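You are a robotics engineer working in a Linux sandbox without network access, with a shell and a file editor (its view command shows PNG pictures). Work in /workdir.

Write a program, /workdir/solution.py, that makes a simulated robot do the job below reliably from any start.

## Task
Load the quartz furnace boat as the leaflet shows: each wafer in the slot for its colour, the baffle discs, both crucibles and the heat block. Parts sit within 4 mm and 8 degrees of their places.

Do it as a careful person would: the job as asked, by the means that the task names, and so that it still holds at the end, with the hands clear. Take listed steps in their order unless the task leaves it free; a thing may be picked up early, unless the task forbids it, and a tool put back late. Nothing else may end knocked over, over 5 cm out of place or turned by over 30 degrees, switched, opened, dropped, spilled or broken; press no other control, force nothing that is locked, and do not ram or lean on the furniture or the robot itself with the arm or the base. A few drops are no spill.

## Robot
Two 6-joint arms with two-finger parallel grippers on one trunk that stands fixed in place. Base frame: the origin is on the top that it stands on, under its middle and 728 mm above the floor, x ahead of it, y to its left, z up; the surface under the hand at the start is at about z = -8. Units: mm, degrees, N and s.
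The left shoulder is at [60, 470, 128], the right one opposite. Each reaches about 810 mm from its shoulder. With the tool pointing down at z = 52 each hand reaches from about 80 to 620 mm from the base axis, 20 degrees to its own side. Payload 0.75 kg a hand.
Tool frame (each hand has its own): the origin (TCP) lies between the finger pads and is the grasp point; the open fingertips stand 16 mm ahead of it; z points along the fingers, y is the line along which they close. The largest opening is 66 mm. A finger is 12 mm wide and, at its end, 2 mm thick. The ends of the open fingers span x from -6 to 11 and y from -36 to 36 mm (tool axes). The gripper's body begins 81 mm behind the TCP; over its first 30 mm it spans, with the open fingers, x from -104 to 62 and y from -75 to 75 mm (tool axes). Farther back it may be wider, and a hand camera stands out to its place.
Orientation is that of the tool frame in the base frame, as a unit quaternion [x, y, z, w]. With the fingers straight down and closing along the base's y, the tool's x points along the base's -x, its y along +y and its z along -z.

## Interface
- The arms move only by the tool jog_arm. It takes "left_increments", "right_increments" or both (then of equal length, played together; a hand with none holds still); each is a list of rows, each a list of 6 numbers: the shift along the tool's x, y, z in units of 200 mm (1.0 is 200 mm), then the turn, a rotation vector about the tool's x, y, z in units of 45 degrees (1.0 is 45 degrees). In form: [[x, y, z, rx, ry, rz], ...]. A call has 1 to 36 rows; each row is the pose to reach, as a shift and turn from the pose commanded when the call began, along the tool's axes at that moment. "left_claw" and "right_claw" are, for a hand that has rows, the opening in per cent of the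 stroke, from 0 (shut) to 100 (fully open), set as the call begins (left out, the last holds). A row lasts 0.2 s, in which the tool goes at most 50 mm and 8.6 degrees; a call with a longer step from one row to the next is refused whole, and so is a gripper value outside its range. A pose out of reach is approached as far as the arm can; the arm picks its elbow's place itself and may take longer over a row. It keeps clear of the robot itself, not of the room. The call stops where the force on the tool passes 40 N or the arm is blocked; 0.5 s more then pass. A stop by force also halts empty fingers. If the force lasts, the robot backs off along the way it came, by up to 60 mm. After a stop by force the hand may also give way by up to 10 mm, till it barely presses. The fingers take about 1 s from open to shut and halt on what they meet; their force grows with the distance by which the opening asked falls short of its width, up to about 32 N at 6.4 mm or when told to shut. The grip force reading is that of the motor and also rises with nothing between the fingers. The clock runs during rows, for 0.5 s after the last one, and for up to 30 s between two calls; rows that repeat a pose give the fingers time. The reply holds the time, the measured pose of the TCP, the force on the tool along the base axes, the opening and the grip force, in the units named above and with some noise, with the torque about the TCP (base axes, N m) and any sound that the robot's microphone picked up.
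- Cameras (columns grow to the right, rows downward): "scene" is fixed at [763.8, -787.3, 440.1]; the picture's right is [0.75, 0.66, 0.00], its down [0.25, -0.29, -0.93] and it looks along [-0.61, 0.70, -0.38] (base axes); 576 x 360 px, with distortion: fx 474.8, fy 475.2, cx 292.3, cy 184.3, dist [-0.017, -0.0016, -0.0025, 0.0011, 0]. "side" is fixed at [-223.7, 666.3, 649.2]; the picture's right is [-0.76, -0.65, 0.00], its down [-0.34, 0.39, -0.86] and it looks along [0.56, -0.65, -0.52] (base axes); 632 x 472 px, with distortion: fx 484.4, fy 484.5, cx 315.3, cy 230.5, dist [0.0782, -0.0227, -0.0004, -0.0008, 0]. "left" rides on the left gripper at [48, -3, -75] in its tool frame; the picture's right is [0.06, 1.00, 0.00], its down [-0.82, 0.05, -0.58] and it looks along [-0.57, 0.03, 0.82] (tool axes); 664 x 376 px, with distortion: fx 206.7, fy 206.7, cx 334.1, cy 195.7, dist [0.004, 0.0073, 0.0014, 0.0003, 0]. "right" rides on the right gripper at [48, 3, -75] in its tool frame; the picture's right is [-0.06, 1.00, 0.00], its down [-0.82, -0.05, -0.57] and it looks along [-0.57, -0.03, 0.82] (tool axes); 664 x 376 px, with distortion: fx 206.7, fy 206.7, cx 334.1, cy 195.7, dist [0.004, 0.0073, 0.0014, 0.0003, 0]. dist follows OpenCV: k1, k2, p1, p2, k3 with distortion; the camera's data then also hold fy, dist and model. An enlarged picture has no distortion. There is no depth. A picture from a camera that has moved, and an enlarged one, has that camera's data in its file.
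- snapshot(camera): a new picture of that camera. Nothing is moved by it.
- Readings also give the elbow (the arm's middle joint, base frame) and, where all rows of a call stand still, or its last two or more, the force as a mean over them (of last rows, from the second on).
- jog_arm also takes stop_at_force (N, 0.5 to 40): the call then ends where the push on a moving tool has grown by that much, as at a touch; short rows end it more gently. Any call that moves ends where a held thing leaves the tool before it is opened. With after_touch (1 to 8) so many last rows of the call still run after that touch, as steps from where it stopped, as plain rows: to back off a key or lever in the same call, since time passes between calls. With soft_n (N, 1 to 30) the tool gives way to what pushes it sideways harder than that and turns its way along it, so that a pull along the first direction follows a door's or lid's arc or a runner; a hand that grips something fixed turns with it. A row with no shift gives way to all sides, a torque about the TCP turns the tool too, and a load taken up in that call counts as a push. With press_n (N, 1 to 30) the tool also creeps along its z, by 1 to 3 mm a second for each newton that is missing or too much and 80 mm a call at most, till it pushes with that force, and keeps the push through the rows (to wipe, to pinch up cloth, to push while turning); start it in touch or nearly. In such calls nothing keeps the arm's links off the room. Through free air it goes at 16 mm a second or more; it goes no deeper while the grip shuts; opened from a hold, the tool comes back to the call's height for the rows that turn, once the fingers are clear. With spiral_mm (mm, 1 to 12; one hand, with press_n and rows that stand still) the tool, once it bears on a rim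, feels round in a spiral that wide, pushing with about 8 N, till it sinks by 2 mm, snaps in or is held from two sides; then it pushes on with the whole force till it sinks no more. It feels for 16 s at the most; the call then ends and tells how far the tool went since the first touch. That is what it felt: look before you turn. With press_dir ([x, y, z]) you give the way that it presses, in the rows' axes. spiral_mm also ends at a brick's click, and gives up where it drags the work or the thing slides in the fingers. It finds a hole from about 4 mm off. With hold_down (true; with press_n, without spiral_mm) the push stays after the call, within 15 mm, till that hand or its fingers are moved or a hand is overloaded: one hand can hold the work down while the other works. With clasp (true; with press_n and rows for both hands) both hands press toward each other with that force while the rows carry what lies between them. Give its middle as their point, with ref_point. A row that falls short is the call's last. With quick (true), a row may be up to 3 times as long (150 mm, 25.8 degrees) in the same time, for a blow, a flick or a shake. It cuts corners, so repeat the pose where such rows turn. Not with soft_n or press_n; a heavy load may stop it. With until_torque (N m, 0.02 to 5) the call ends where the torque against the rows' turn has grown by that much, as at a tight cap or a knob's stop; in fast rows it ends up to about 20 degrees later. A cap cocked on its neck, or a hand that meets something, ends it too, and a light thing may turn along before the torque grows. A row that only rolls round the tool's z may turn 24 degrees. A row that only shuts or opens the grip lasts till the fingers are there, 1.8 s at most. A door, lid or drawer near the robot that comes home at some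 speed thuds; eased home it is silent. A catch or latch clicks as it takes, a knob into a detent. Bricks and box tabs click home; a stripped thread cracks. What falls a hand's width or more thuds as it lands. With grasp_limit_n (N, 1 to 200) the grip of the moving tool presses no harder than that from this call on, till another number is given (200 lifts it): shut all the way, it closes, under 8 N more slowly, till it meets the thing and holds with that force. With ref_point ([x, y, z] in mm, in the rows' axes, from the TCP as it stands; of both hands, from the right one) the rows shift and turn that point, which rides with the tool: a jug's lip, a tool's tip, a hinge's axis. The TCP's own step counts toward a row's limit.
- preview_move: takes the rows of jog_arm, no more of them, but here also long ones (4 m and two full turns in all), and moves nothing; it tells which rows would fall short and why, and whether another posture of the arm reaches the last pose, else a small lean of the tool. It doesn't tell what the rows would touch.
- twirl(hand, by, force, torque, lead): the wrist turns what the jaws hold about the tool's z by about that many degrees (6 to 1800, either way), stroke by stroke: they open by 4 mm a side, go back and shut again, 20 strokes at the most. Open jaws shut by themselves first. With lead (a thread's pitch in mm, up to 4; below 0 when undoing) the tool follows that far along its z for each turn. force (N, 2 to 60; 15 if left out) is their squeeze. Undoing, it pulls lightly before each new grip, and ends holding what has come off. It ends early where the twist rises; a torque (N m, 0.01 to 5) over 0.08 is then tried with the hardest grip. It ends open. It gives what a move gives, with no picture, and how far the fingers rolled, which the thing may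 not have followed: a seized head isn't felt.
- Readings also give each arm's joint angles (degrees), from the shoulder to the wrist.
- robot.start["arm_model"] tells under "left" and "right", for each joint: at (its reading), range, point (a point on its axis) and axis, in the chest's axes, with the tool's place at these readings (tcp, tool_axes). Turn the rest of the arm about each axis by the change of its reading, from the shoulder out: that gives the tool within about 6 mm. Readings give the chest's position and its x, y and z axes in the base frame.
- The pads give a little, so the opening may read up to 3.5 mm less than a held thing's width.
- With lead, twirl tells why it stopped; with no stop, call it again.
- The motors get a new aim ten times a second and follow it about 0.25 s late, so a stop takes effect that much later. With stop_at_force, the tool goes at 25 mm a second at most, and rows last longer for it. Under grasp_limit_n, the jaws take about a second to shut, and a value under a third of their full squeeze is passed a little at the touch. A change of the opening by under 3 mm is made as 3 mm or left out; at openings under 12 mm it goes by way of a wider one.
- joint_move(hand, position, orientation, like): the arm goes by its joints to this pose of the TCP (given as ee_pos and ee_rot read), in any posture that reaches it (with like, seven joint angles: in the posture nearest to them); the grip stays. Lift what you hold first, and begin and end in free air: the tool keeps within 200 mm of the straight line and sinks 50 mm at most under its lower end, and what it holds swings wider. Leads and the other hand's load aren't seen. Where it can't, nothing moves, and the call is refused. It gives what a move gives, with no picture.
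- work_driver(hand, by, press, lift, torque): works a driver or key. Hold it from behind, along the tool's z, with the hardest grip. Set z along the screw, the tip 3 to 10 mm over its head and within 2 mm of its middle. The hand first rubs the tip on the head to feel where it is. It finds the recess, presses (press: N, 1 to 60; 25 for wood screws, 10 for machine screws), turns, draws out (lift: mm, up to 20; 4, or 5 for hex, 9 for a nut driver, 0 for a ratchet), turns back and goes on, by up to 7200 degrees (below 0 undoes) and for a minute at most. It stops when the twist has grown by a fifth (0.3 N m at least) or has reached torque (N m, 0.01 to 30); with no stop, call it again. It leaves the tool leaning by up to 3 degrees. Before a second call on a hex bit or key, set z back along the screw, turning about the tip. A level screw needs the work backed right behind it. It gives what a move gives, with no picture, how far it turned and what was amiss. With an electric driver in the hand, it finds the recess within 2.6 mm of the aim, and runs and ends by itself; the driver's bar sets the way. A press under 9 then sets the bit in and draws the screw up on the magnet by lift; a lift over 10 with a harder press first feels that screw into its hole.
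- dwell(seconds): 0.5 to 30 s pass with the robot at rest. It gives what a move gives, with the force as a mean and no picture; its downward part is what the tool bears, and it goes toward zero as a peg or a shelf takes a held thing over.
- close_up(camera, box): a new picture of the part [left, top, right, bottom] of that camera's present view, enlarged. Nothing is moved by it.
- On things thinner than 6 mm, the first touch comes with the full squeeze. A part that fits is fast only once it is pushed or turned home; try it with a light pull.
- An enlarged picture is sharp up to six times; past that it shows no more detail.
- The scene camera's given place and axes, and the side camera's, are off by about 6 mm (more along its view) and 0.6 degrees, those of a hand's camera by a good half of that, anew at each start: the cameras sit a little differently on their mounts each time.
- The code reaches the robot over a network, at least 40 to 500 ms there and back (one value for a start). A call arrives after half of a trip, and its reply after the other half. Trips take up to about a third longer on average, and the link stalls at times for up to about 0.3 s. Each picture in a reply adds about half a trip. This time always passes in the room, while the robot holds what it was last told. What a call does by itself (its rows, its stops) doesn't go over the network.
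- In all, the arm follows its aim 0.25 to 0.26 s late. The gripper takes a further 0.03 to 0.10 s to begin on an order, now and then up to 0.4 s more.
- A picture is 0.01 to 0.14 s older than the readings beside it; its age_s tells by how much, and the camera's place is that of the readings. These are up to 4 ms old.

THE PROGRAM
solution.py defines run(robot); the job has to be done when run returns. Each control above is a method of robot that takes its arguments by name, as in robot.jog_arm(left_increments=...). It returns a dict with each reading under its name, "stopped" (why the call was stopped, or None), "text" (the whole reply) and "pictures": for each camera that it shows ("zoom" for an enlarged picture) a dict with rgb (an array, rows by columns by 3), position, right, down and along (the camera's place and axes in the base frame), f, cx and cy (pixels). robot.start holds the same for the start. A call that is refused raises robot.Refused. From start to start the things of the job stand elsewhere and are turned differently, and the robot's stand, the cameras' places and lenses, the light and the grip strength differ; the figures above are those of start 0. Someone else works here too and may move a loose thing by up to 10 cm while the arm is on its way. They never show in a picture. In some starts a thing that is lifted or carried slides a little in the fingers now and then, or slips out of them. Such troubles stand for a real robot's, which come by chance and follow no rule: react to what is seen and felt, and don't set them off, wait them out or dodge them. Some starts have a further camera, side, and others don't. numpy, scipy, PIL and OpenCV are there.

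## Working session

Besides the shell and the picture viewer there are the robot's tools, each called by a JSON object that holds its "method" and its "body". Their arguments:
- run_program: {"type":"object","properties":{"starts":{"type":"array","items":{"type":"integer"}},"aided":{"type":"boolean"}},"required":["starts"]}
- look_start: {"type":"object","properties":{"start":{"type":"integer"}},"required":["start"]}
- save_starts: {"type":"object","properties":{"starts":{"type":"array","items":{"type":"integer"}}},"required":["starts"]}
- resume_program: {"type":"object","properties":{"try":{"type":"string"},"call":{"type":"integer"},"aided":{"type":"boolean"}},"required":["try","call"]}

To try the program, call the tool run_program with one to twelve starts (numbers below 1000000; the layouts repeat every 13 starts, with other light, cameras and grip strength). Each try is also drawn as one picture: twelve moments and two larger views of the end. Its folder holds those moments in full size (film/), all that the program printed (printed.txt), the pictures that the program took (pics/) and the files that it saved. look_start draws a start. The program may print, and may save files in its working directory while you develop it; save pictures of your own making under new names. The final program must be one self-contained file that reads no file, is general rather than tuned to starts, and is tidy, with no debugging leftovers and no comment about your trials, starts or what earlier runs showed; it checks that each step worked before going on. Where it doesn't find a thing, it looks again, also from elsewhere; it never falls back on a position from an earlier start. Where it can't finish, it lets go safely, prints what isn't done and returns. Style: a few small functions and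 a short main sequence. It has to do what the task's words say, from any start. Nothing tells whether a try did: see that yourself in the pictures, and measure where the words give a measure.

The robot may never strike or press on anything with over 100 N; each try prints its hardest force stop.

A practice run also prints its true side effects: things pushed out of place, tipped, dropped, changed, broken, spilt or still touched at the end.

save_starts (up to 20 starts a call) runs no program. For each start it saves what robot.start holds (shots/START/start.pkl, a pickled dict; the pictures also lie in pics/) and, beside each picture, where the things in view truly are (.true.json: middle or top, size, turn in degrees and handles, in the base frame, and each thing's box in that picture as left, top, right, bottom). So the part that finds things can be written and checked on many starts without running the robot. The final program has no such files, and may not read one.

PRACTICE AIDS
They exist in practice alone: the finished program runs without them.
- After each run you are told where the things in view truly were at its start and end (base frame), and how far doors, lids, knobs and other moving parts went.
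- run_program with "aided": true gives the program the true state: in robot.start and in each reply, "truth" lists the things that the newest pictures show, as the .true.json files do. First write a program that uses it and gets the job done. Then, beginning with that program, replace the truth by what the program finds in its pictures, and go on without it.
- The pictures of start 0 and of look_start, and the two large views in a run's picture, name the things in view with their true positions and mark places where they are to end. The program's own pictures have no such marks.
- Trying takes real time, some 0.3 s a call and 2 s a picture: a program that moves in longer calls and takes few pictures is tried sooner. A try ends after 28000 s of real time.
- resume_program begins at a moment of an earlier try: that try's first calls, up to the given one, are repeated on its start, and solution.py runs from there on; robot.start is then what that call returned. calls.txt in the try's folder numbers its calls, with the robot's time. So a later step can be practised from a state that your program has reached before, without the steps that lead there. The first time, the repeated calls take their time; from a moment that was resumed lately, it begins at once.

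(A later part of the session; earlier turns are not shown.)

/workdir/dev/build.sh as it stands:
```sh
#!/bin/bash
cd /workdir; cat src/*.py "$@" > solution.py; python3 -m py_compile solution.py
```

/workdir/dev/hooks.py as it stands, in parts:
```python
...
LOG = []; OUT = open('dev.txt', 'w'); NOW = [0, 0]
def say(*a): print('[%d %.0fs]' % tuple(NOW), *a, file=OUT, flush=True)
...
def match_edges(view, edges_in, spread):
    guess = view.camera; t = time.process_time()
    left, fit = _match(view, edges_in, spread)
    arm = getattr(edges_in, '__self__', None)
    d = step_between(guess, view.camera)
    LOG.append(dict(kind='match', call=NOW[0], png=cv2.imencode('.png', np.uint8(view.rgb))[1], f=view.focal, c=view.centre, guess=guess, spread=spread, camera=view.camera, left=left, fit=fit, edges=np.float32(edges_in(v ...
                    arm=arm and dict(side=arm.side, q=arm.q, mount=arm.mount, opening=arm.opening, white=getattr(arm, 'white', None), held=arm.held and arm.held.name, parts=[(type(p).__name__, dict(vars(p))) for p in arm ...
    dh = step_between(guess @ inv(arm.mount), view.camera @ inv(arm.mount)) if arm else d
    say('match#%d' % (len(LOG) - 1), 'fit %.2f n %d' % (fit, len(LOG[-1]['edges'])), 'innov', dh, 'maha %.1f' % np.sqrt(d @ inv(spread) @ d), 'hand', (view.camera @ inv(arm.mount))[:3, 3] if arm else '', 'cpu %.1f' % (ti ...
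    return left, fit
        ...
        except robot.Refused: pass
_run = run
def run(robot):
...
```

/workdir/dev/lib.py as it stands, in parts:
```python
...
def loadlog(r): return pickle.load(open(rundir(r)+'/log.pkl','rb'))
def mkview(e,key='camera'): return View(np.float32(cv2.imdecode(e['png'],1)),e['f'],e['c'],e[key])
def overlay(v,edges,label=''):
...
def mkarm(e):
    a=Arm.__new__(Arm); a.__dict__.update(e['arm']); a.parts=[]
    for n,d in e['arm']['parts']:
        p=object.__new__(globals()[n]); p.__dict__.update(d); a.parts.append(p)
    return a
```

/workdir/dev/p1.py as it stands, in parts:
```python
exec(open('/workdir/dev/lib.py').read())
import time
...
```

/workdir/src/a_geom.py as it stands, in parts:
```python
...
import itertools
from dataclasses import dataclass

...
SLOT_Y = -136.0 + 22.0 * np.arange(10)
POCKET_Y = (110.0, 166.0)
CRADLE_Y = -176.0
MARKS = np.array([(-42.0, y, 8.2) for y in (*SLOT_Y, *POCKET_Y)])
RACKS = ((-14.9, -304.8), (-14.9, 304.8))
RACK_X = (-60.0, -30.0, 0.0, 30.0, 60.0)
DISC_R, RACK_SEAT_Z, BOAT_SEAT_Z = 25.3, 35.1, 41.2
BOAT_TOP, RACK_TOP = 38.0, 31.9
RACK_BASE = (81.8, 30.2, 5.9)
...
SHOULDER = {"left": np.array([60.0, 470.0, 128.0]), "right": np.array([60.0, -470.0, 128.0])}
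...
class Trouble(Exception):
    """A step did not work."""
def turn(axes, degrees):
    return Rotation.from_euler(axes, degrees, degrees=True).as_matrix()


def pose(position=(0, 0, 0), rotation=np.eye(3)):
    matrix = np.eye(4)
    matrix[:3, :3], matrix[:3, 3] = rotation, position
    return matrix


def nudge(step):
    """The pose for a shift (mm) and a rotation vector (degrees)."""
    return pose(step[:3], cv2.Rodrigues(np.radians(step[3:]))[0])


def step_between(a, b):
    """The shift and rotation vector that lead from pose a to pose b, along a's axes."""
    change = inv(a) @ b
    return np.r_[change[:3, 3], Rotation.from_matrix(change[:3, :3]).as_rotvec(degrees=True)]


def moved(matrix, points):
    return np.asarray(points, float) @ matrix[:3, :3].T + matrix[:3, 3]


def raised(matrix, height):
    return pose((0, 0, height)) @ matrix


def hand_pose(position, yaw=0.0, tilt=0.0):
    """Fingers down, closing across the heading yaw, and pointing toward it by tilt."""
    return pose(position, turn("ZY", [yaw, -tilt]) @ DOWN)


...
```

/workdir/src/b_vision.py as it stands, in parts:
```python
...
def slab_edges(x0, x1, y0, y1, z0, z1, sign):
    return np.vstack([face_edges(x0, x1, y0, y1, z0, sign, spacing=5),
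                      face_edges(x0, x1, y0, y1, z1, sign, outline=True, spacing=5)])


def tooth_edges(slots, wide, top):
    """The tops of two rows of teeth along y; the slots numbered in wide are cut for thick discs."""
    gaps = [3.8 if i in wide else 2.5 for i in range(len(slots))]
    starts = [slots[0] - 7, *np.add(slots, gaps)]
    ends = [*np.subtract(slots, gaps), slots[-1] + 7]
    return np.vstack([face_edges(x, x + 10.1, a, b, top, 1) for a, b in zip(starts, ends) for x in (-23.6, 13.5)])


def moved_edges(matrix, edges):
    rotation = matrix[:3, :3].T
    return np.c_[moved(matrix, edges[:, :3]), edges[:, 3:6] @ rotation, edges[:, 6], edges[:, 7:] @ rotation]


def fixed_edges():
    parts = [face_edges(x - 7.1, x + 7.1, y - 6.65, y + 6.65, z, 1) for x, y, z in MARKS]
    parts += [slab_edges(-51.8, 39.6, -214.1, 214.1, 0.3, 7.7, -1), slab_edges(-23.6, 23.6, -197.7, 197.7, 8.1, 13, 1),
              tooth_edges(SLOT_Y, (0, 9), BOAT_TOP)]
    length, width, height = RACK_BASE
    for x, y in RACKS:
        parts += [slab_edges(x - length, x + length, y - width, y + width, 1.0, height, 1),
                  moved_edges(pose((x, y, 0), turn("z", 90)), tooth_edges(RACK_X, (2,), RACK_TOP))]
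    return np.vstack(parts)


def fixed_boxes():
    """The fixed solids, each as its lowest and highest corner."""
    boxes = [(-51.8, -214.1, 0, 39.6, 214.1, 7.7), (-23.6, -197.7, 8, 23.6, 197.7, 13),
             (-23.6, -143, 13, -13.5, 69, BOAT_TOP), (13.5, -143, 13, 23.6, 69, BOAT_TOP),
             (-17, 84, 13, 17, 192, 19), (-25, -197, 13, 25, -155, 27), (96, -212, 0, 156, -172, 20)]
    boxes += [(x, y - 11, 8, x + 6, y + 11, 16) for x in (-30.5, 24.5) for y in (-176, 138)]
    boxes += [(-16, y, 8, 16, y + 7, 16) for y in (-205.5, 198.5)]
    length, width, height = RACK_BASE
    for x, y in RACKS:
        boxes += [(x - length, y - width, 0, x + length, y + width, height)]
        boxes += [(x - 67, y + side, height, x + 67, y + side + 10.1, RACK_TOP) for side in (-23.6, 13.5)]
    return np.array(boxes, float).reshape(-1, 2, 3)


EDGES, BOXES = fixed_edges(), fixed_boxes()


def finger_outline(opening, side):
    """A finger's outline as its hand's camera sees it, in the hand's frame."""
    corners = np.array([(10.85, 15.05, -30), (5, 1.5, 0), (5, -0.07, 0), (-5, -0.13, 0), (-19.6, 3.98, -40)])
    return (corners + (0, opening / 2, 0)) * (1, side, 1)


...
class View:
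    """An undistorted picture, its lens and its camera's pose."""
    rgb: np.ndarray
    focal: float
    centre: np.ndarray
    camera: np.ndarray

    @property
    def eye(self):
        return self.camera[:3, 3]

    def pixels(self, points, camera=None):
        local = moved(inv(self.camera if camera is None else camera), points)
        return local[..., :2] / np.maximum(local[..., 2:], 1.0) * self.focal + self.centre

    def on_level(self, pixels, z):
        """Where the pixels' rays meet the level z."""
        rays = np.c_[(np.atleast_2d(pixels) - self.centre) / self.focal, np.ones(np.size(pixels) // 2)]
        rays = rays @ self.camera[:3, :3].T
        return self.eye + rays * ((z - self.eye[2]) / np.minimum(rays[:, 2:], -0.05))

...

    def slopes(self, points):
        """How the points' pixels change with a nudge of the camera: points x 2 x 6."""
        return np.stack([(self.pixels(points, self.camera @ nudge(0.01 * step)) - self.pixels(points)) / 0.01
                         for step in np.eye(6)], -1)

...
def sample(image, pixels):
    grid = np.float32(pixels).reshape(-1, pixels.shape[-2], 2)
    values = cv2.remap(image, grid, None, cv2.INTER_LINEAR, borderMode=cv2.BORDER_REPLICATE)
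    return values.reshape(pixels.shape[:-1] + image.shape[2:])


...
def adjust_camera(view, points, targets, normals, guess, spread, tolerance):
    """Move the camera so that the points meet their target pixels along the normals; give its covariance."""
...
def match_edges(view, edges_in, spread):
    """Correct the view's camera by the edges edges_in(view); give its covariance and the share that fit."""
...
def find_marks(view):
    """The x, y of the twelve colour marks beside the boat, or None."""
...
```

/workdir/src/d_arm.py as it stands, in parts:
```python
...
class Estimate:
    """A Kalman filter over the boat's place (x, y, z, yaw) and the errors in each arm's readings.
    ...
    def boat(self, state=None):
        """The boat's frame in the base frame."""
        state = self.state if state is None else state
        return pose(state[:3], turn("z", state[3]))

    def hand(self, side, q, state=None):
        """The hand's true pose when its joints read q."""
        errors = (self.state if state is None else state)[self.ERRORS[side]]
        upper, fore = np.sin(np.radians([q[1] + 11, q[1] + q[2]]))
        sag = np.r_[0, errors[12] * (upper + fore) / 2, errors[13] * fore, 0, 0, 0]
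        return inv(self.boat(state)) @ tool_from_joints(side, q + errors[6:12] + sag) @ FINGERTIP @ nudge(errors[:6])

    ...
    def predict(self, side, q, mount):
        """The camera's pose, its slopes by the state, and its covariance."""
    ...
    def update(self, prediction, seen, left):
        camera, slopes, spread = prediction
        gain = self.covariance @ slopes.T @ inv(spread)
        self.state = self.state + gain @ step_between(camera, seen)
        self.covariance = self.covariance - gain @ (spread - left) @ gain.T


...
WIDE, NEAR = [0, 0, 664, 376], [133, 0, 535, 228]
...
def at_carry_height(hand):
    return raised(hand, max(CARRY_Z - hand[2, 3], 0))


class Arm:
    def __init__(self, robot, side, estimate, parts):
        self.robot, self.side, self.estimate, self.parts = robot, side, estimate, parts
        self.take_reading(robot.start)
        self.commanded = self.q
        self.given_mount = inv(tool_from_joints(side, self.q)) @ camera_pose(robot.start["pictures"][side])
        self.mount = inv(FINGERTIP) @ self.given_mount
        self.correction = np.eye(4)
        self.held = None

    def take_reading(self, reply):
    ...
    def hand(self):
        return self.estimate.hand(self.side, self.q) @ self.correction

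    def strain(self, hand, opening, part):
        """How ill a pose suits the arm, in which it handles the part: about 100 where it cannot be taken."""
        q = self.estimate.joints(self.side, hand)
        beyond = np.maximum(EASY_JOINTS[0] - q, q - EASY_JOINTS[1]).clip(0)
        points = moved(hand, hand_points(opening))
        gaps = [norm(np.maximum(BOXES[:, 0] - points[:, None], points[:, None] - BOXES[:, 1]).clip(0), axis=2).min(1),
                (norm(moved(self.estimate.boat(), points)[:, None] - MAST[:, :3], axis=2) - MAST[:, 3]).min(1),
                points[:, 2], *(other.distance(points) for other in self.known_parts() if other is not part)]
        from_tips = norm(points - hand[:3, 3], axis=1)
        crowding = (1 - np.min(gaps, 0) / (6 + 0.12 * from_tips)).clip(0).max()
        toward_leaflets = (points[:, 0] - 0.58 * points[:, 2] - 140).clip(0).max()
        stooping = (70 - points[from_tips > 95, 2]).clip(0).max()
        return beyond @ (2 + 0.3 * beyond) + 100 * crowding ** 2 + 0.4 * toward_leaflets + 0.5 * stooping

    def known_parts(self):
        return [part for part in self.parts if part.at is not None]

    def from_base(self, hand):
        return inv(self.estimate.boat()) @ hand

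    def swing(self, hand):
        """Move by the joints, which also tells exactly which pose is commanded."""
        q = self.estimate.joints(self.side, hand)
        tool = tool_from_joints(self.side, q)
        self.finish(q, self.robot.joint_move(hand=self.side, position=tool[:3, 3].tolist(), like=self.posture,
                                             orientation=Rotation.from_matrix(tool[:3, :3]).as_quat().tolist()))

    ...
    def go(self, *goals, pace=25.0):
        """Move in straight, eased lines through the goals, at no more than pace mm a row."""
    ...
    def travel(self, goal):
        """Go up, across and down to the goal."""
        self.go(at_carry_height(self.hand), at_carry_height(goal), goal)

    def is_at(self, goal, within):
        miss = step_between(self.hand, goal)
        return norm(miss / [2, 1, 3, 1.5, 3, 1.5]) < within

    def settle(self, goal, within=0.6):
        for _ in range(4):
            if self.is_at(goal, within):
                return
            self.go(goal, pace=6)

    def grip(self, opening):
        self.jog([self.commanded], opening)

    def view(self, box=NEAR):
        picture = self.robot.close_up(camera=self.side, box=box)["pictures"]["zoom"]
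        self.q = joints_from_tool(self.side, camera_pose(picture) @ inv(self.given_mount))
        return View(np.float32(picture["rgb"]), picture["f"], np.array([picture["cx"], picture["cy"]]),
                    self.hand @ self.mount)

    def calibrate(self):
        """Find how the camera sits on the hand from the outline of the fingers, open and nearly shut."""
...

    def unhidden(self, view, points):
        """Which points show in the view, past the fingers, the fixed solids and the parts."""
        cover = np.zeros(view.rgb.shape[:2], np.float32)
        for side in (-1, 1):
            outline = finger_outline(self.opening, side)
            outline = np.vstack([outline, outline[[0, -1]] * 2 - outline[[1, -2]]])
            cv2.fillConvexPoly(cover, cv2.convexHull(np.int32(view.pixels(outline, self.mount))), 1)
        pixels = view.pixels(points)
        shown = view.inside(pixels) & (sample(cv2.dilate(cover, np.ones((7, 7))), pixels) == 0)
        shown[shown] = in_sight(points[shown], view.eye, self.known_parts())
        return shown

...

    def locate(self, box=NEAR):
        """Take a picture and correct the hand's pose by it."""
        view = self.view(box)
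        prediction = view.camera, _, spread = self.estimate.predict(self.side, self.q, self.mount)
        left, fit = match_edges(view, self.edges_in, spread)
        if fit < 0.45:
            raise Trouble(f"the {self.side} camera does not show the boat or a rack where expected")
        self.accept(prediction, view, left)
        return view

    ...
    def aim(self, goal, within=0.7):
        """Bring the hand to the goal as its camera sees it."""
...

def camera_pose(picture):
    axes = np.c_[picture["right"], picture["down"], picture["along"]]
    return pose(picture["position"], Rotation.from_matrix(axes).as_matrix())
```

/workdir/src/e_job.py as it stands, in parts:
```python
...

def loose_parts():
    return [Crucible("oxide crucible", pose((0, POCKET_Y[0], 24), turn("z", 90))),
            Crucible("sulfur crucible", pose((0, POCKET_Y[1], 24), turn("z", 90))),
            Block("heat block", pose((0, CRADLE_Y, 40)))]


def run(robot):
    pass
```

View /workdir/dev/a.png

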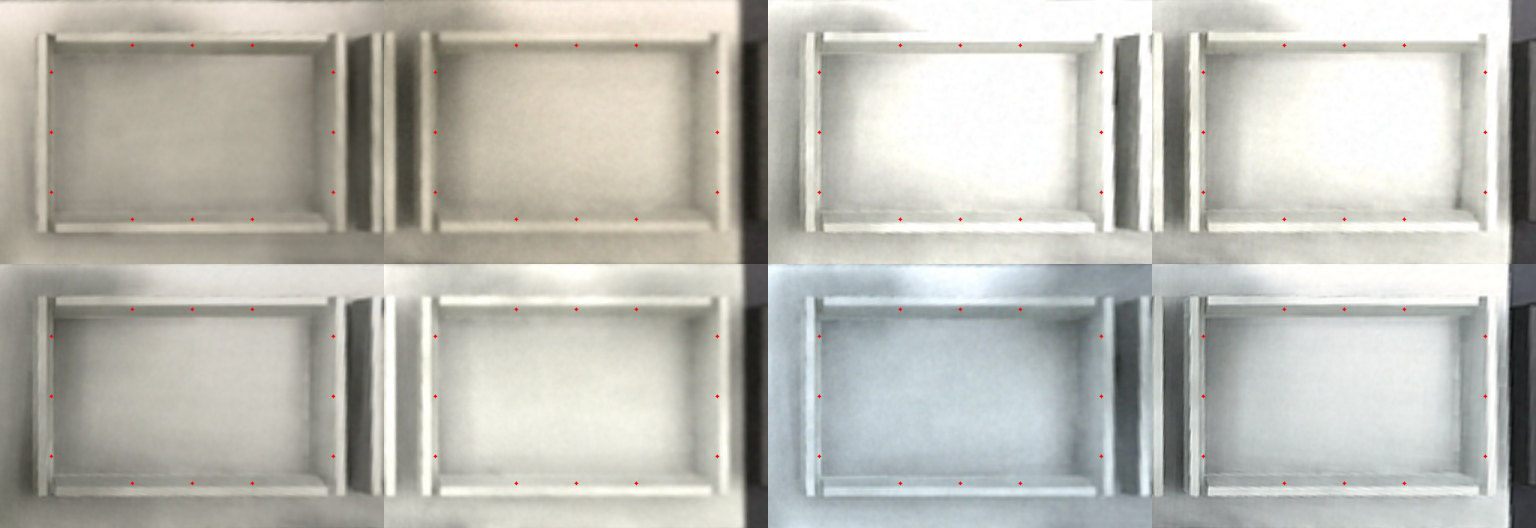

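```bash
cd /workdir && python3 - <<'EOF'
s=open('src/a_geom.py').read()
s=s.replace('38.0, 31.9','37.8, 31.9').replace('from dataclasses import dataclass','from dataclasses import dataclass, replace')
open('src/a_geom.py','w').write(s)
s=open('src/b_vision.py').read()
s=s.replace('def tooth_edges(slots, wide, top):','def tooth_edges(slots, wide, top, end):').replace('slots[0] - 7','slots[0] - end').replace('slots[-1] + 7','slots[-1] + end')
s=s.replace('(0, 9), BOAT_TOP)','(0, 9), BOAT_TOP, 10)').replace('(2,), RACK_TOP)','(2,), RACK_TOP, 7)')
s=s.replace('slab_edges(-51.8, 39.6, -214.1, 214.1, 0.3, 7.7, -1), slab_edges(-23.6, 23.6, -197.7, 197.7, 8.1, 13, 1)','slab_edges(-52, 39.9, -215, 215, 2, 6.7, -1), slab_edges(-23.9, 23.9, -197.4, 197.4, 8.1, 11.4, 1)')
s=s.replace('(-51.8, -214.1, 0, 39.6, 214.1, 7.7), (-23.6, -197.7, 8, 23.6, 197.7, 13)','(-52, -215, 0, 39.9, 215, 6.7), (-23.9, -197.4, 8, 23.9, 197.4, 11.4)')
s=s.replace('(-23.6, -143, 13, -13.5, 69, BOAT_TOP), (13.5, -143, 13, 23.6, 69, BOAT_TOP)','(-23.6, -146, 11, -13.5, 72, BOAT_TOP), (13.5, -146, 11, 23.6, 72, BOAT_TOP)')
s=s.replace('(-17, 84, 13, 17, 192, 19), (-25, -197, 13, 25, -155, 27)','(-17, 84, 11, 17, 192, 19), (-25, -197, 11, 25, -155, 27)')
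s=s.replace('''EDGES, BOXES = fixed_edges(), fixed_boxes()

''','''EDGES, BOXES = fixed_edges(), fixed_boxes()


def fixed_distance(points):
    points = np.asarray(points)[..., None, :]
    return norm(np.maximum(BOXES[:, 0] - points, points - BOXES[:, 1]).clip(0), axis=-1).min(-1)

''')
s=s.replace('''    """An undistorted picture, its lens and its camera's pose."""''','''    """An undistorted picture, its lens, its camera's pose and the colour that white has in it."""''')
s=s.replace('''    camera: np.ndarray

''','''    camera: np.ndarray
    white: np.ndarray

''')
s=s.replace('''    def slopes(self, points):''','''    def colour(self, points):
        return np.median(sample(self.rgb, self.pixels(points)), 0) / self.white

    def slopes(self, points):''')
open('src/b_vision.py','w').write(s)

s=open('src/d_arm.py').read()
s=s.replace('''        self.held = None
''','''        self.white = np.ones(3)
        self.knows_boat, self.parked, self.held = False, False, None
''')
s=s.replace('''        return View(np.float32(picture["rgb"]), picture["f"], np.array([picture["cx"], picture["cy"]]),
                    self.hand @ self.mount)''','''        if self.held:
            self.held.at = self.hand @ self.held.in_hand
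        return View(np.float32(picture["rgb"]), picture["f"], np.array([picture["cx"], picture["cy"]]),
                    self.hand @ self.mount, self.white)''')
a=s.index('    def locate(self'); b=s.index('def camera_pose')
s=s[:a]+'''    def correct(self, view, prediction=None, spread=None):
        """Correct the view and the hand's pose by the boat and racks in it; tell whether they were seen."""
        prediction = prediction or self.estimate.predict(self.side, self.q, self.mount)
        trial = replace(view)
        left, fit = match_edges(trial, self.edges_in, prediction[2] if spread is None else spread)
        if fit < 0.6:
            return False
        view.camera = trial.camera
        self.estimate.update(prediction, view.camera, left)
        self.correction = inv(self.estimate.hand(self.side, self.q)) @ view.camera @ inv(self.mount)
        return True

    def look(self, box=NEAR):
        view = self.view(box)
        self.correct(view)
        return view

    def locate(self):
        """A view from a hand whose pose has been checked in it."""
        for box in (NEAR, WIDE):
            view = self.view(box)
            if self.correct(view):
                return view
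        raise Trouble(f"the {self.side} camera does not show the boat or a rack where expected")

    def find_boat(self, first):
        """Locate the hand by the row of colour marks, wherever it lies in the picture; tell whether it was seen."""
        view = self.view(WIDE)
        marks = find_marks(view)
        if marks is None:
            return False
        pixels = view.pixels(np.c_[marks, MARKS[:, 2]])
        if first:
            marks = moved(self.estimate.boat(), np.c_[marks, MARKS[:, 2]])
            x, y, _ = marks[-1] - marks[0]
            yaw = np.degrees(np.arctan2(-x, y))
            self.estimate.state[[0, 1, 3]] = *(marks.mean(0) - turn("z", yaw) @ MARKS.mean(0))[:2], yaw
        prediction = view.camera, _, spread = self.estimate.predict(self.side, self.q, self.mount)
        spread = adjust_camera(view, np.repeat(MARKS, 2, 0), np.repeat(pixels, 2, 0),
                               np.tile(np.eye(2), (len(MARKS), 1)), view.camera, spread, 50)
        self.knows_boat = self.correct(view, prediction, spread)
        if self.knows_boat:
            self.white = view.colour([(x, y, 12) for x in (2, 4, 6) for y in SLOT_Y])
        return self.knows_boat


'''+s[b:]
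open('src/d_arm.py','w').write(s)
s=open('dev/lib.py').read()
s=s.replace("e['f'],e['c'],e[key])","e['f'],e['c'],e[key],e.get('white',np.ones(3)))")
open('dev/lib.py','w').write(s)
EOF
cat > src/c_parts.py <<'EOF'
# ---------------------------------------------------------------- the parts

def circle(count):
    angles = np.linspace(0, 2 * np.pi, count, endpoint=False)
    return np.c_[np.cos(angles), 0 * angles, np.sin(angles)]


# How far a part may be from a guess at its pose: mm along and degrees about its x, y and z.
ON_BENCH = np.array([30, 30, 1, 0.5, 0.5, 60])
IN_FINGERS = np.array([10, 1, 10, 1, 15, 2])
IN_SEAT = np.array([5, 5, 4, 8, 8, 8])
IN_SLOT = np.array([1.5, 1, 2, 2, 0.1, 2])


@dataclass(eq=False)
class Part:
    """A part, gripped across its width, its y. Where it is in the way it counts as a cylinder round that axis.

    The fingers come with an opening wider than it by spare, and stop short of its middle by hold.
    Raised by lead it is clear of its seat.
    """
    name: str
    seat: np.ndarray = None
    at: np.ndarray = None
    in_hand: np.ndarray = None
    hue: tuple = None
    saturation: float = None

    def distance(self, points):
        local = moved(inv(self.at), points)
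        outside = np.c_[norm(local[:, ::2], axis=1) - self.radius, abs(local[:, 1]) - self.width / 2]
        return norm(outside.clip(0), axis=1)

    def grasp(self, at, flip, tilt):
        """The hand's pose on the part, if the part has the pose at."""
        yaw = np.degrees(np.arctan2(-at[0, 1], at[1, 1]))
        return hand_pose(at[:3, 3], yaw + flip, tilt) @ pose((0, 0, -self.hold))

    def is_seated(self):
        miss = inv(self.seat) @ self.at
        axes = abs(np.diag(miss)[:3]) if isinstance(self, Crucible) else abs(miss[1, 1])
        return norm(miss[:3, 3]) < 3.5 and np.min(axes) > np.cos(np.radians(7))


class Disc(Part):
    radius, width, hold, spare, lead = DISC_R, 1.0, 7.0, 13.0, 28.0

    def rim(self, eye):
        """The edges of its outline as seen from eye."""
        outward, eye = circle(150), moved(inv(self.at), eye)
        places = outward * self.radius
        places[:, 1] = np.sign(eye[1]) * np.sign(self.radius - outward @ eye) * self.width / 2
        return moved_edges(self.at, np.c_[places, np.cross(outward, (0, 1, 0)), np.zeros((len(places), 4))])


class Block(Part):
    radius, width, hold, spare, lead, height = 23.5, 30.0, 4.0, 16.0, 18.0, 23.5

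    def patch(self, eye):
        """Points round its coloured patch as seen from eye, in its own frame."""
        return np.vstack([(self.radius - 0.3) * circle(48) + (0, side * self.width / 2, 0) for side in (-1, 1)])


class Crucible(Part):
    radius, width, hold, spare, lead, height = 24.6, 26.0, 1.0, 16.0, 13.0, 11.0

    def patch(self, eye):
        """The corners of the powder that shows past the rim from eye, in its own frame."""
        half, depth = np.array([19.3, 10.1]), 4.5
        rim = half * [(1, 1), (1, -1), (-1, 1), (-1, -1)]
        shown = np.clip(rim + (rim - eye[:2]) * depth / max(eye[2] - self.height, 10), -half, half)
        return np.c_[shown, np.full(4, self.height - depth)]


def blobs(view, part):
    """The outlines of the patches in the view that have the part's colour, drawn at several thresholds."""
    smooth = np.float32(cv2.GaussianBlur(view.rgb, (0, 0), 0.8) / view.white)
    hue, saturation, value = cv2.split(cv2.cvtColor(smooth, cv2.COLOR_RGB2HSV))
    for share in (0.5, 0.65, 0.8):
        mask = (hue > part.hue[0]) & (hue < part.hue[1]) & (saturation > share * part.saturation) & (value > 0.15)
        mask = cv2.morphologyEx(np.uint8(mask), cv2.MORPH_OPEN, np.ones((3, 3)))
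        for outline in cv2.findContours(mask, cv2.RETR_LIST, cv2.CHAIN_APPROX_SIMPLE)[0]:
            if -cv2.contourArea(outline, oriented=True) > max(30, 0.8 * cv2.contourArea(cv2.convexHull(outline))):
                yield np.float64(outline[:, 0])


def fit_patch(view, part, outline, guess, freedom):
    """The misfit (mm) and the pose near the guess at which the part's patch best fills the outline."""
    ways = circle(24)[:, ::2].T
    reach = (outline @ ways).max(0) + 0.3
    scale = moved(inv(view.camera), guess[:3, 3])[2] / view.focal

    def misses(step):
        at = guess @ nudge(step * freedom)
        pixels = view.pixels(moved(at, part.patch(moved(inv(at), view.eye))))
        return np.r_[((pixels @ ways).max(0) - reach) * scale, 0.8 * step]

    best = least_squares(misses, np.zeros(6), method="lm", xtol=1e-3, ftol=1e-3)
    return np.sqrt(np.mean(best.fun ** 2)), guess @ nudge(best.x * freedom)


def fit_near(view, part, guess, freedom):
    """The part's pose if it shows at about the guess, else None."""
    pixels = view.pixels(moved(guess, part.patch(moved(inv(guess), view.eye))))
    fits = [fit_patch(view, part, outline, guess, freedom) for outline in blobs(view, part)
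            if norm(outline.mean(0) - pixels.mean(0)) < np.ptp(pixels, axis=0).max()]
    misfit, at = min(fits, key=lambda fit: fit[0], default=(np.inf, None))
    return at if misfit < 1.5 else None


def sightings(view, part):
    """The misfit and pose of each patch that could be the part standing on the bench."""
    for outline in blobs(view, part):
        shape = view.on_level(outline, 20.0)
        x, y, _ = (shape.min(0) + shape.max(0)) / 2
        if 25 < np.ptp(shape, axis=0).max() < 130 and abs(x) < 370 and abs(y) < 540 and fixed_distance((x, y, 0)) > 5:
            fits = [fit_patch(view, part, outline, pose((x, y, part.height), turn("z", yaw)), ON_BENCH)
                    for yaw in range(0, 180, 45)]
            misfit, at = min(fits, key=lambda fit: fit[0])
            if misfit < 3:
                yield misfit, at


def tint(colour):
    """A colour as a point that shading and gloss move little."""
    return np.r_[colour / colour.mean(), 0.3 * np.log(colour.mean())]


EOF
python3 - <<'EOF'
s=open('/workdir/src/e_job.py').read()
a=s.index('def loose_parts'); b=s.index('def run')
s=s[:a]+'''def loose_parts():
    oxide, sulfur = (pose((0, y, 23.0), turn("z", 90)) for y in POCKET_Y)
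    return [Crucible("oxide crucible", oxide, hue=(95, 160), saturation=0.43),
            Crucible("sulfur crucible", sulfur, hue=(44, 70), saturation=0.72),
            Block("heat block", pose((0, CRADLE_Y, 40.0)), hue=(20, 48), saturation=0.32)]


'''+s[b:]
open('/workdir/src/e_job.py','w').write(s)
EOF
cat > /tmp/d.py <<'EOF'
exec(open('/workdir/dev/lib.py').read())
import time
for s in (0,1,3,5,7,8,10,12):
    L=loadlog('011_start%d'%s); W={}; out={p.name:[] for p in loose_parts()}; t=time.time()
    for e in L:
        if e['kind']=='match': continue
        v=mkview(e)
        if e['kind']=='boat': W[e['arm']['side']]=v.colour([(x,y,12) for y in SLOT_Y for x in (2,4,6)])
        v.white=W[e['arm']['side']]
        if e['kind'] in('survey','hover','near'):
          for p in loose_parts():
            if e.get('part',p.name)!=p.name: continue
            T=[q for q in mkarm(e).parts if q.name==p.name][0].at; seen=[]
            for m,at in sorted(sightings(v,p),key=lambda f:f[0]):
                if any(norm(at[:3,3]-x)<15 for x in seen): continue
                seen.append(at[:3,3]); d=inv(T)@at; yaw=(np.degrees(np.arctan2(d[1,0],d[0,0]))+90)%180-90
                out[p.name].append('%s%.1f(%d,%d,%.1f,%d°)'%(e['kind'][0],m,*d[:3,3],yaw) if norm(d[:3,3])<25 else '!%s%.1f@%d,%d'%(e['kind'][0],m,*at[:2,3]))
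    for k in out: print(s,k[:3],*out[k])
print(time.time()-t)
EOF
python3 /tmp/d.py
```

```text
0 oxi s1.4(-2,0,-2.4,-3°) h1.0(0,2,-3.7,0°) n0.8(0,1,-3.2,0°)
0 sul s1.5(0,-2,-2.5,2°) s1.4(0,-1,-2.6,0°) s1.1(0,-1,-2.5,0°) h0.5(4,1,-1.5,0°) n0.3(4,1,-1.1,0°)
0 hea s1.3(0,1,-4.0,0°) h0.7(2,0,-3.2,0°) n0.6(3,0,-3.1,0°)
1 oxi s1.6(0,1,-3.2,3°) h0.6(1,0,-2.1,0°) n0.4(1,1,-1.7,0°)
1 sul s1.2(0,-1,-2.6,-2°) h0.4(-1,0,-1.5,0°) n0.3(-1,0,-1.2,0°)
1 hea s1.0(-1,-3,-2.5,-73°)
3 oxi s1.9(0,0,-3.9,2°) h0.7(2,2,-2.6,0°) n0.5(1,2,-1.9,0°)
3 sul s1.0(0,-3,-1.8,7°) h0.3(4,0,-0.9,0°) n0.3(3,1,-0.0,0°)
3 hea s1.2(0,0,-3.2,2°) h0.6(0,0,-2.2,0°) n0.4(1,0,-1.9,0°)
5 oxi s1.0(0,2,-1.3,5°) h0.5(3,0,-2.0,0°) n0.4(4,0,-1.4,0°)
5 sul s0.8(0,0,-1.0,0°) s0.7(0,0,-1.0,0°) h0.3(0,0,-1.1,0°) n0.3(0,0,0.1,0°)
5 hea s0.9(-2,0,-2.0,0°) h0.5(1,1,-2.2,0°) n0.5(2,1,-2.3,0°)
7 oxi s1.6(-1,0,-3.5,0°) h0.6(3,2,-2.2,0°) n0.4(3,2,-1.7,0°)
7 sul s1.1(-1,0,-1.6,0°) s1.0(-2,0,-1.7,0°) h0.5(0,1,-2.0,0°) n0.4(0,1,-1.7,0°)
7 hea s1.7(0,-3,-5.1,1°) h0.6(-1,1,-2.8,0°) n0.6(-1,2,-3.1,0°)
8 oxi s1.6(1,0,-3.3,0°) h0.6(2,0,-2.3,0°) n0.5(2,0,-1.9,0°)
8 sul s1.2(0,0,-2.3,2°) h0.4(-1,0,-1.2,0°) n0.3(0,0,-0.5,0°)
8 hea s1.1(3,-6,-2.7,2°) s1.4(4,-10,-5.2,9°) h0.4(1,0,-1.7,0°) n0.3(1,0,-0.7,0°)
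10 oxi s1.2(1,0,-1.7,0°) s0.9(0,0,-1.1,3°) h1.0(-2,-5,-3.7,0°) n0.8(-2,-5,-3.4,0°)
10 sul s0.8(0,0,-0.9,1°) h0.4(3,-1,-1.5,0°) n0.3(2,-1,-1.1,0°)
10 hea s2.7(5,-3,-5.7,-21°) s1.4(0,-2,-4.6,-1°) h0.7(-3,0,-3.0,0°) n0.6(-4,0,-3.0,0°)
12 oxi s2.0(0,-1,-4.4,0°) h0.7(0,1,-2.4,0°) n0.5(0,1,-1.9,0°)
12 sul s1.3(1,0,-2.0,-1°) s0.8(0,1,-1.4,1°) h0.3(0,0,-0.6,0°) n0.2(0,0,-0.3,0°)
12 hea s1.6(-3,2,-4.4,-7°) h0.9(2,1,-3.8,0°) n0.7(3,0,-3.8,0°)
1.0313684940338135
```

```bash
cd /workdir && sed -i 's/reach = (outline @ ways).max(0) + 0.3/reach = (outline @ ways).max(0) + 1/' src/c_parts.py && python3 /tmp/d.py | sed -n '1,3p;10,12p;19,24p'; cat > src/e_job.py <<'EOF'
# ---------------------------------------------------------------- looking round

PARKED = {"left": hand_pose((300, 470, 220)), "right": hand_pose((320, -450, 220))}
BOAT_LOOKOUTS = {"left": [(-40, 150, 180), (-10, 110, 200), (-70, 130, 160)],
                 "right": [(270, -140, 180), (230, -100, 210), (320, -180, 210), (280, -50, 230), (370, -130, 210)]}
RACK_LOOKOUTS = [hand_pose((105, -305, 125), 90), hand_pose((-135, 270, 125), 90, 35)]
BENCH_LOOKOUTS = [hand_pose((x, y, 250), 0, tilt) for x, y, tilt in
                  [(220, -230, -12), (330, -250, 0), (390, -250, 20), (380, -60, 20), (320, -80, 0), (200, -30, -14)]]


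def loose_parts():
    oxide, sulfur = (pose((0, y, 23.0), turn("z", 90)) for y in POCKET_Y)
    return [Crucible("oxide crucible", oxide, hue=(95, 160), saturation=0.43),
            Crucible("sulfur crucible", sulfur, hue=(44, 70), saturation=0.72),
            Block("heat block", pose((0, CRADLE_Y, 40.0)), hue=(20, 48), saturation=0.32)]


def call_on(arms, side):
    """Make way for the arm of that side, and have it find the boat if it has not yet."""
    arm, other = arms[side], arms["left" if side == "right" else "right"]
    if not other.parked:
        other.travel(other.from_base(PARKED[other.side]))
    arm.parked, other.parked = False, True
    if arm.knows_boat:
        return arm
    for place in BOAT_LOOKOUTS[side]:
        arm.go(hand_pose(place) if other.knows_boat else arm.from_base(hand_pose(place)))
        if arm.calibrate() and arm.find_boat(first=not other.knows_boat):
            return arm
    raise Trouble(f"the {side} camera does not find the boat")


def read_colours(arm, discs):
    """Give each disc the slot whose mark has its colour; return the discs in the leaflet's order."""
    view = arm.look(WIDE)
    marks = np.array([tint(view.colour(mark + 3 * circle(12)[:, [0, 2, 1]])) for mark in MARKS[:len(SLOT_Y)]])
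    faces = []
    for lookout, rack in zip(RACK_LOOKOUTS, np.split(np.array(discs), 2)):
        arm.travel(lookout)
        view = arm.locate([WIDE])
        for disc in rack:
            points = moved(disc.at, np.vstack([radius * circle(30) for radius in (6, 11, 15, 18, 21)]))
            faces.append(tint(view.colour(points[arm.unhidden(view, points, disc)])))
    slots = linear_sum_assignment(norm(np.array(faces)[:, None] - marks, axis=2) ** 2)[1]
    for disc, slot in zip(discs, slots):
        kind = "coated wafer" if np.ptp(marks[slot, :3]) > 0.25 else "dummy wafer" if marks[slot, 3] < 0 else "baffle disc"
        disc.name, disc.seat = f"{kind} of slot {slot + 1}", pose((0, SLOT_Y[slot], BOAT_SEAT_Z))
        disc.width = 3.0 if kind == "baffle disc" else 1.0
    return sorted(discs, key=lambda disc: (["coated", "dummy", "baffle"].index(disc.name.split()[0]), disc.seat[1, 3]))


def search_bench(arm, parts):
    """Look over the bench and put each part where most views agree that it is, or None."""
    seen = {part: [] for part in parts}
    for lookout in BENCH_LOOKOUTS:
        arm.travel(arm.from_base(lookout))
        view = arm.look(WIDE)
        for part in parts:
            seen[part] += sightings(view, part)
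    for part, found in seen.items():
        support = [sum(1 / (1 + misfit ** 2) for misfit, other in found if norm((other - at)[:3, 3]) < 25) for _, at in found]
        part.at = found[np.argmax(support - 0.01 * np.array([misfit for misfit, _ in found]))][1] if found else None


# ---------------------------------------------------------------- moving a part

TILTS = range(-40, 66, 5)


def plan(arms, part):
    """The arm, and its poses on the part where it is and in its seat, that strain least."""
    def rated(arm, at, opening):
        hands = {(flip, tilt): part.grasp(at, flip, tilt) for flip in (0, 180) for tilt in TILTS}
        return [(max(arm.strain(hand, opening, part), arm.strain(at_carry_height(hand), opening, part)), hand, *key)
                for key, hand in hands.items()]

    options = []
    for arm in arms.values():
        for (cost, take, _, tilt), (seat_cost, give, seat_flip, seat_tilt) in itertools.product(
                rated(arm, part.at, part.width + part.spare), rated(arm, part.seat, part.width + 7)):
            if tilt == seat_tilt if isinstance(part, Crucible) else seat_flip == 0:
                way = norm(step_between(arm.hand, take)[3:])
                options.append((cost + seat_cost + 0.4 * abs(tilt) + 1.4 * abs(seat_tilt) + 0.03 * way, arm.side, take, give))
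    return min(options, key=lambda option: option[0])[1:]


def sight_on_bench(arm, part):
    """Find a loose part anew below the hand."""
    for box in (NEAR, WIDE):
        found = [fit for fit in sightings(arm.look(box), part) if fit[0] < 1.6]
        if found:
            part.at = min(found, key=lambda fit: fit[0])[1]
            return
    part.at = None
    raise Trouble("it is no longer where it was seen")


def disc_shows(arm, view, disc):
    """Whether the disc's outline shows at about its pose, which is corrected by it."""
    def rim_in(trial):
        edges = disc.rim(trial.eye)
        return edges[arm.unhidden(view, edges[:, :3], disc)]

    slopes = np.array([step_between(view.camera, disc.at @ nudge(step) @ inv(disc.at) @ view.camera) for step in np.diag(IN_SLOT)])
    trial = replace(view)
    if match_edges(trial, rim_in, slopes.T @ slopes)[1] < 0.55:
        return False
    disc.at = view.camera @ inv(trial.camera) @ disc.at
    return True


def approach(arms, part):
    """Bring a hand over the part, following it if it has been moved; give the arm and its two poses on the part."""
    for _ in range(4):
        side, take, give = plan(arms, part)
        arm = call_on(arms, side)
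        arm.grip(part.width + part.spare)
        if isinstance(part, Disc):
            arm.travel(take @ pose((0, 0, -32)))
            arm.aim(lambda view: take @ pose((0, 0, -28)), within=1.2)
            return arm, take, give
        for distance in (80, 32):
            before = part.at
            arm.travel(take @ pose((0, 0, -distance)))
            sight_on_bench(arm, part)
            tilt = -arm.angles(take)[1]
            take, last = min((part.grasp(part.at, flip, tilt) for flip in (0, 180)), key=lambda hand: norm(hand - take)), take
            if norm(step_between(last, take)) > 18:
                break
        else:
            arm.settle(take @ pose((0, 0, -28)), within=1.2)
            return arm, take, give
    raise Trouble("it does not stay in one place")


def pick_up(arm, part, take):
    arm.go(take, pace=8)
    if isinstance(part, Disc):
        arm.look()
    arm.settle(take, within=1.0)
    arm.grip(0)
    if not -4 < arm.opening - part.width < 1.5:
        raise Trouble("the fingers did not close on it")
    arm.held, part.in_hand = part, inv(take) @ part.at
    part.in_hand[[0, 2], 3] = (inv(arm.hand) @ part.at)[[0, 2], 3]
    arm.go(raised(take, 30), pace=8)


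def check_hold(view, part):
    """See that the part is still in the fingers, and how it sits there now."""
    if not isinstance(part, Disc):
        at = fit_near(view, part, part.at, IN_FINGERS)
        if at is None:
            raise Trouble("it does not show in the fingers")
        part.in_hand, part.at = part.in_hand @ inv(part.at) @ at, at


def set_down(arm, part, seat):
    def over_seat(view, height):
        check_hold(view, part)
        return raised(seat @ inv(part.in_hand), height)

    arm.travel(at_carry_height(over_seat(arm.view(), 0)))
    arm.go(over_seat(arm.locate(), part.lead))
    goal = arm.aim(lambda view: over_seat(view, part.lead), within=0.7)
    arm.go(raised(goal, -part.lead), pace=5)
    goal = over_seat(arm.locate(), 0)
    if not part.is_seated():
        arm.settle(goal)
        check_hold(arm.locate(), part)
    say('down', part.name, step_between(seat, part.at), 'in_hand', part.in_hand[:3, 3])
    arm.held = None
    arm.grip(part.width + 7)
    arm.go(arm.hand @ pose((0, 0, -30)), pace=8)


def check_seat(arm, part):
    """Look whether the part sits in its seat."""
    part.at = part.seat
    if isinstance(part, Disc):
        arm.travel(pose((0, -70 if arm.side == "right" else 70, 0)) @ at_carry_height(arm.hand))
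        say('shows', disc_shows(arm, arm.locate(), part))
    else:
        at = fit_near(arm.locate(), part, part.seat, IN_SEAT)
        say('shows', at is not None)
        part.at = part.seat if at is None else at
    say('SEATED', part.name, step_between(part.seat, part.at), part.is_seated())


def load(arms, part):
    arm, take, give = approach(arms, part)
    seat = give @ inv(take) @ part.at
    pick_up(arm, part, take)
    set_down(arm, part, seat)
    check_seat(arm, part)


def run(robot):
    discs = [Disc("disc", at=pose((x + along, y, RACK_SEAT_Z), turn("z", 90))) for x, y in RACKS for along in RACK_X]
    loose, estimate = loose_parts(), Estimate()
    arms = {side: Arm(robot, side, estimate, discs + loose) for side in SHOULDER}
    for arm in arms.values():
        arm.swing(PARKED[arm.side])
        arm.parked = True
    arm = call_on(arms, "right")
    discs = read_colours(arm, discs)
    search_bench(arm, loose)
    for part in discs + loose:
        say('PART', part.name, None if part.at is None else part.at[:3, 3])
        load(arms, part)
    for arm in arms.values():
        arm.travel(arm.from_base(PARKED[arm.side]))
EOF
python3 - <<'EOF'
s=open('/workdir/src/d_arm.py').read()
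s=s.replace('''    def locate(self):
        """A view from a hand whose pose has been checked in it."""
        for box in (NEAR, WIDE):''','''    def locate(self, boxes=(NEAR, WIDE)):
        """A view from a hand whose pose has been checked in it."""
        for box in boxes:''')
s=s.replace('''    def find_boat(self''','''    def aim(self, goal_from, within):
        """Bring the hand, as its camera sees it, to the pose goal_from(view); give that pose."""
        for _ in range(5):
            goal = goal_from(self.locate())
            if self.is_at(goal, within):
                break
            self.settle(goal, 0.85 * within)
        return goal

    def find_boat(self''')
s=s.replace('''            if fit < 0.6:
                raise Trouble(f"the {self.side} camera does not show the fingers")
            self.mount, spread = view.camera, spread + np.diag([0.01] * 3 + [0.0] * 3)
''','''            if fit < 0.6:
                return False
            self.mount, spread = view.camera, spread + np.diag([0.01] * 3 + [0.0] * 3)
        return True
''')
s=s.replace('def unhidden(self, view, points):','def unhidden(self, view, points, owner=None):').replace('view.eye, self.known_parts())','view.eye, self.parts_but(owner))')
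s=s.replace('''    def known_parts(self):
        return [part for part in self.parts if part.at is not None]''','''    def parts_but(self, one):
        return [part for part in self.parts if part.at is not None and part is not one]''')
s=s.replace('for other in self.known_parts() if other is not part)','for other in self.parts_but(part))')
s=s.replace('gaps = [norm(np.maximum(BOXES[:, 0] - points[:, None], points[:, None] - BOXES[:, 1]).clip(0), axis=2).min(1),','gaps = [fixed_distance(points),')
s=s.replace('''        """Go up, across and down to the goal."""
        self.go(at_carry_height(self.hand), at_carry_height(goal), goal)''','''        """Go to the goal: up, across and down, unless it lies straight ahead or behind."""
        if norm(np.delete(step_between(self.hand, goal), 2)) < 20:
            self.go(goal)
        else:
            self.go(at_carry_height(self.hand), at_carry_height(goal), goal)''')
open('/workdir/src/d_arm.py','w').write(s)
s=open('/workdir/dev/hooks.py').read()
s=s.replace("f=view.focal, c=view.centre,","f=view.focal, c=view.centre, white=view.white,")
s=s.replace("_run = run",'''_plan = plan
def plan(arms, part):
    r = _plan(arms, part); a = arms[r[0]]; say('plan', part.name, r[0], a.angles(r[1]).round(), a.angles(r[2]).round()); return r
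_check_hold = check_hold
def check_hold(view, part):
    LOG.append(dict(kind='hold', call=NOW[0], png=cv2.imencode('.png', np.uint8(view.rgb))[1], f=view.focal, c=view.centre, white=view.white, camera=view.camera, fit=0, edges=np.zeros((0, 10)), part=(type(part).__name__, copy.deepcopy(vars(part)))))
    b = part.in_hand.copy()
    try: return _check_hold(view, part)
    finally: say('hold#%d' % (len(LOG) - 1), step_between(b, part.in_hand))
_run = run''')
open('/workdir/dev/hooks.py','w').write(s)
EOF
dev/build.sh dev/hooks.py
```

```text
0 oxi s0.9(-1,0,-1.3,-3°) h0.8(0,2,-2.8,0°) n0.6(0,1,-2.4,0°)
0 sul s0.7(0,0,-0.6,0°) s0.7(0,0,-0.6,-1°) s0.6(0,0,-0.8,-1°) h0.3(4,1,-0.6,0°) n0.3(4,1,-0.4,0°)
0 hea s0.6(0,0,-1.4,0°) h0.5(2,0,-2.2,0°) n0.5(2,0,-2.4,0°)
5 oxi s0.8(0,1,-0.4,2°) h0.3(3,0,-1.1,0°) n0.3(3,0,-0.7,0°)
5 sul s0.6(0,0,-0.3,1°) s0.7(0,0,0.9,0°) h0.2(0,0,-0.3,0°) n0.2(0,0,-0.3,0°)
5 hea s0.7(0,0,0.9,2°) h0.3(1,1,-1.2,0°) n0.4(1,1,-1.5,0°)
10 oxi s0.8(0,0,-0.3,0°) s0.8(0,0,-0.0,2°) h0.7(-2,-5,-2.8,0°) n0.6(-2,-5,-2.6,0°)
10 sul s0.6(0,0,-0.7,1°) h0.3(2,-1,-0.6,0°) n0.2(2,-1,-0.4,0°)
10 hea s2.0(3,-1,-2.9,-16°) s0.8(0,-1,-2.3,0°) h0.5(-3,0,-2.0,0°) n0.5(-4,0,-2.2,0°)
12 oxi s1.3(0,0,-2.4,0°) h0.5(0,1,-1.5,0°) n0.3(0,1,-1.2,0°)
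12 sul s0.8(0,0,-0.3,-2°) s0.6(0,1,0.0,0°) h0.2(-1,0,0.2,0°) n0.2(0,0,-0.1,0°)
12 hea s1.0(-1,1,-2.7,-2°) h0.7(2,1,-2.8,0°) n0.6(3,0,-3.0,0°)
```

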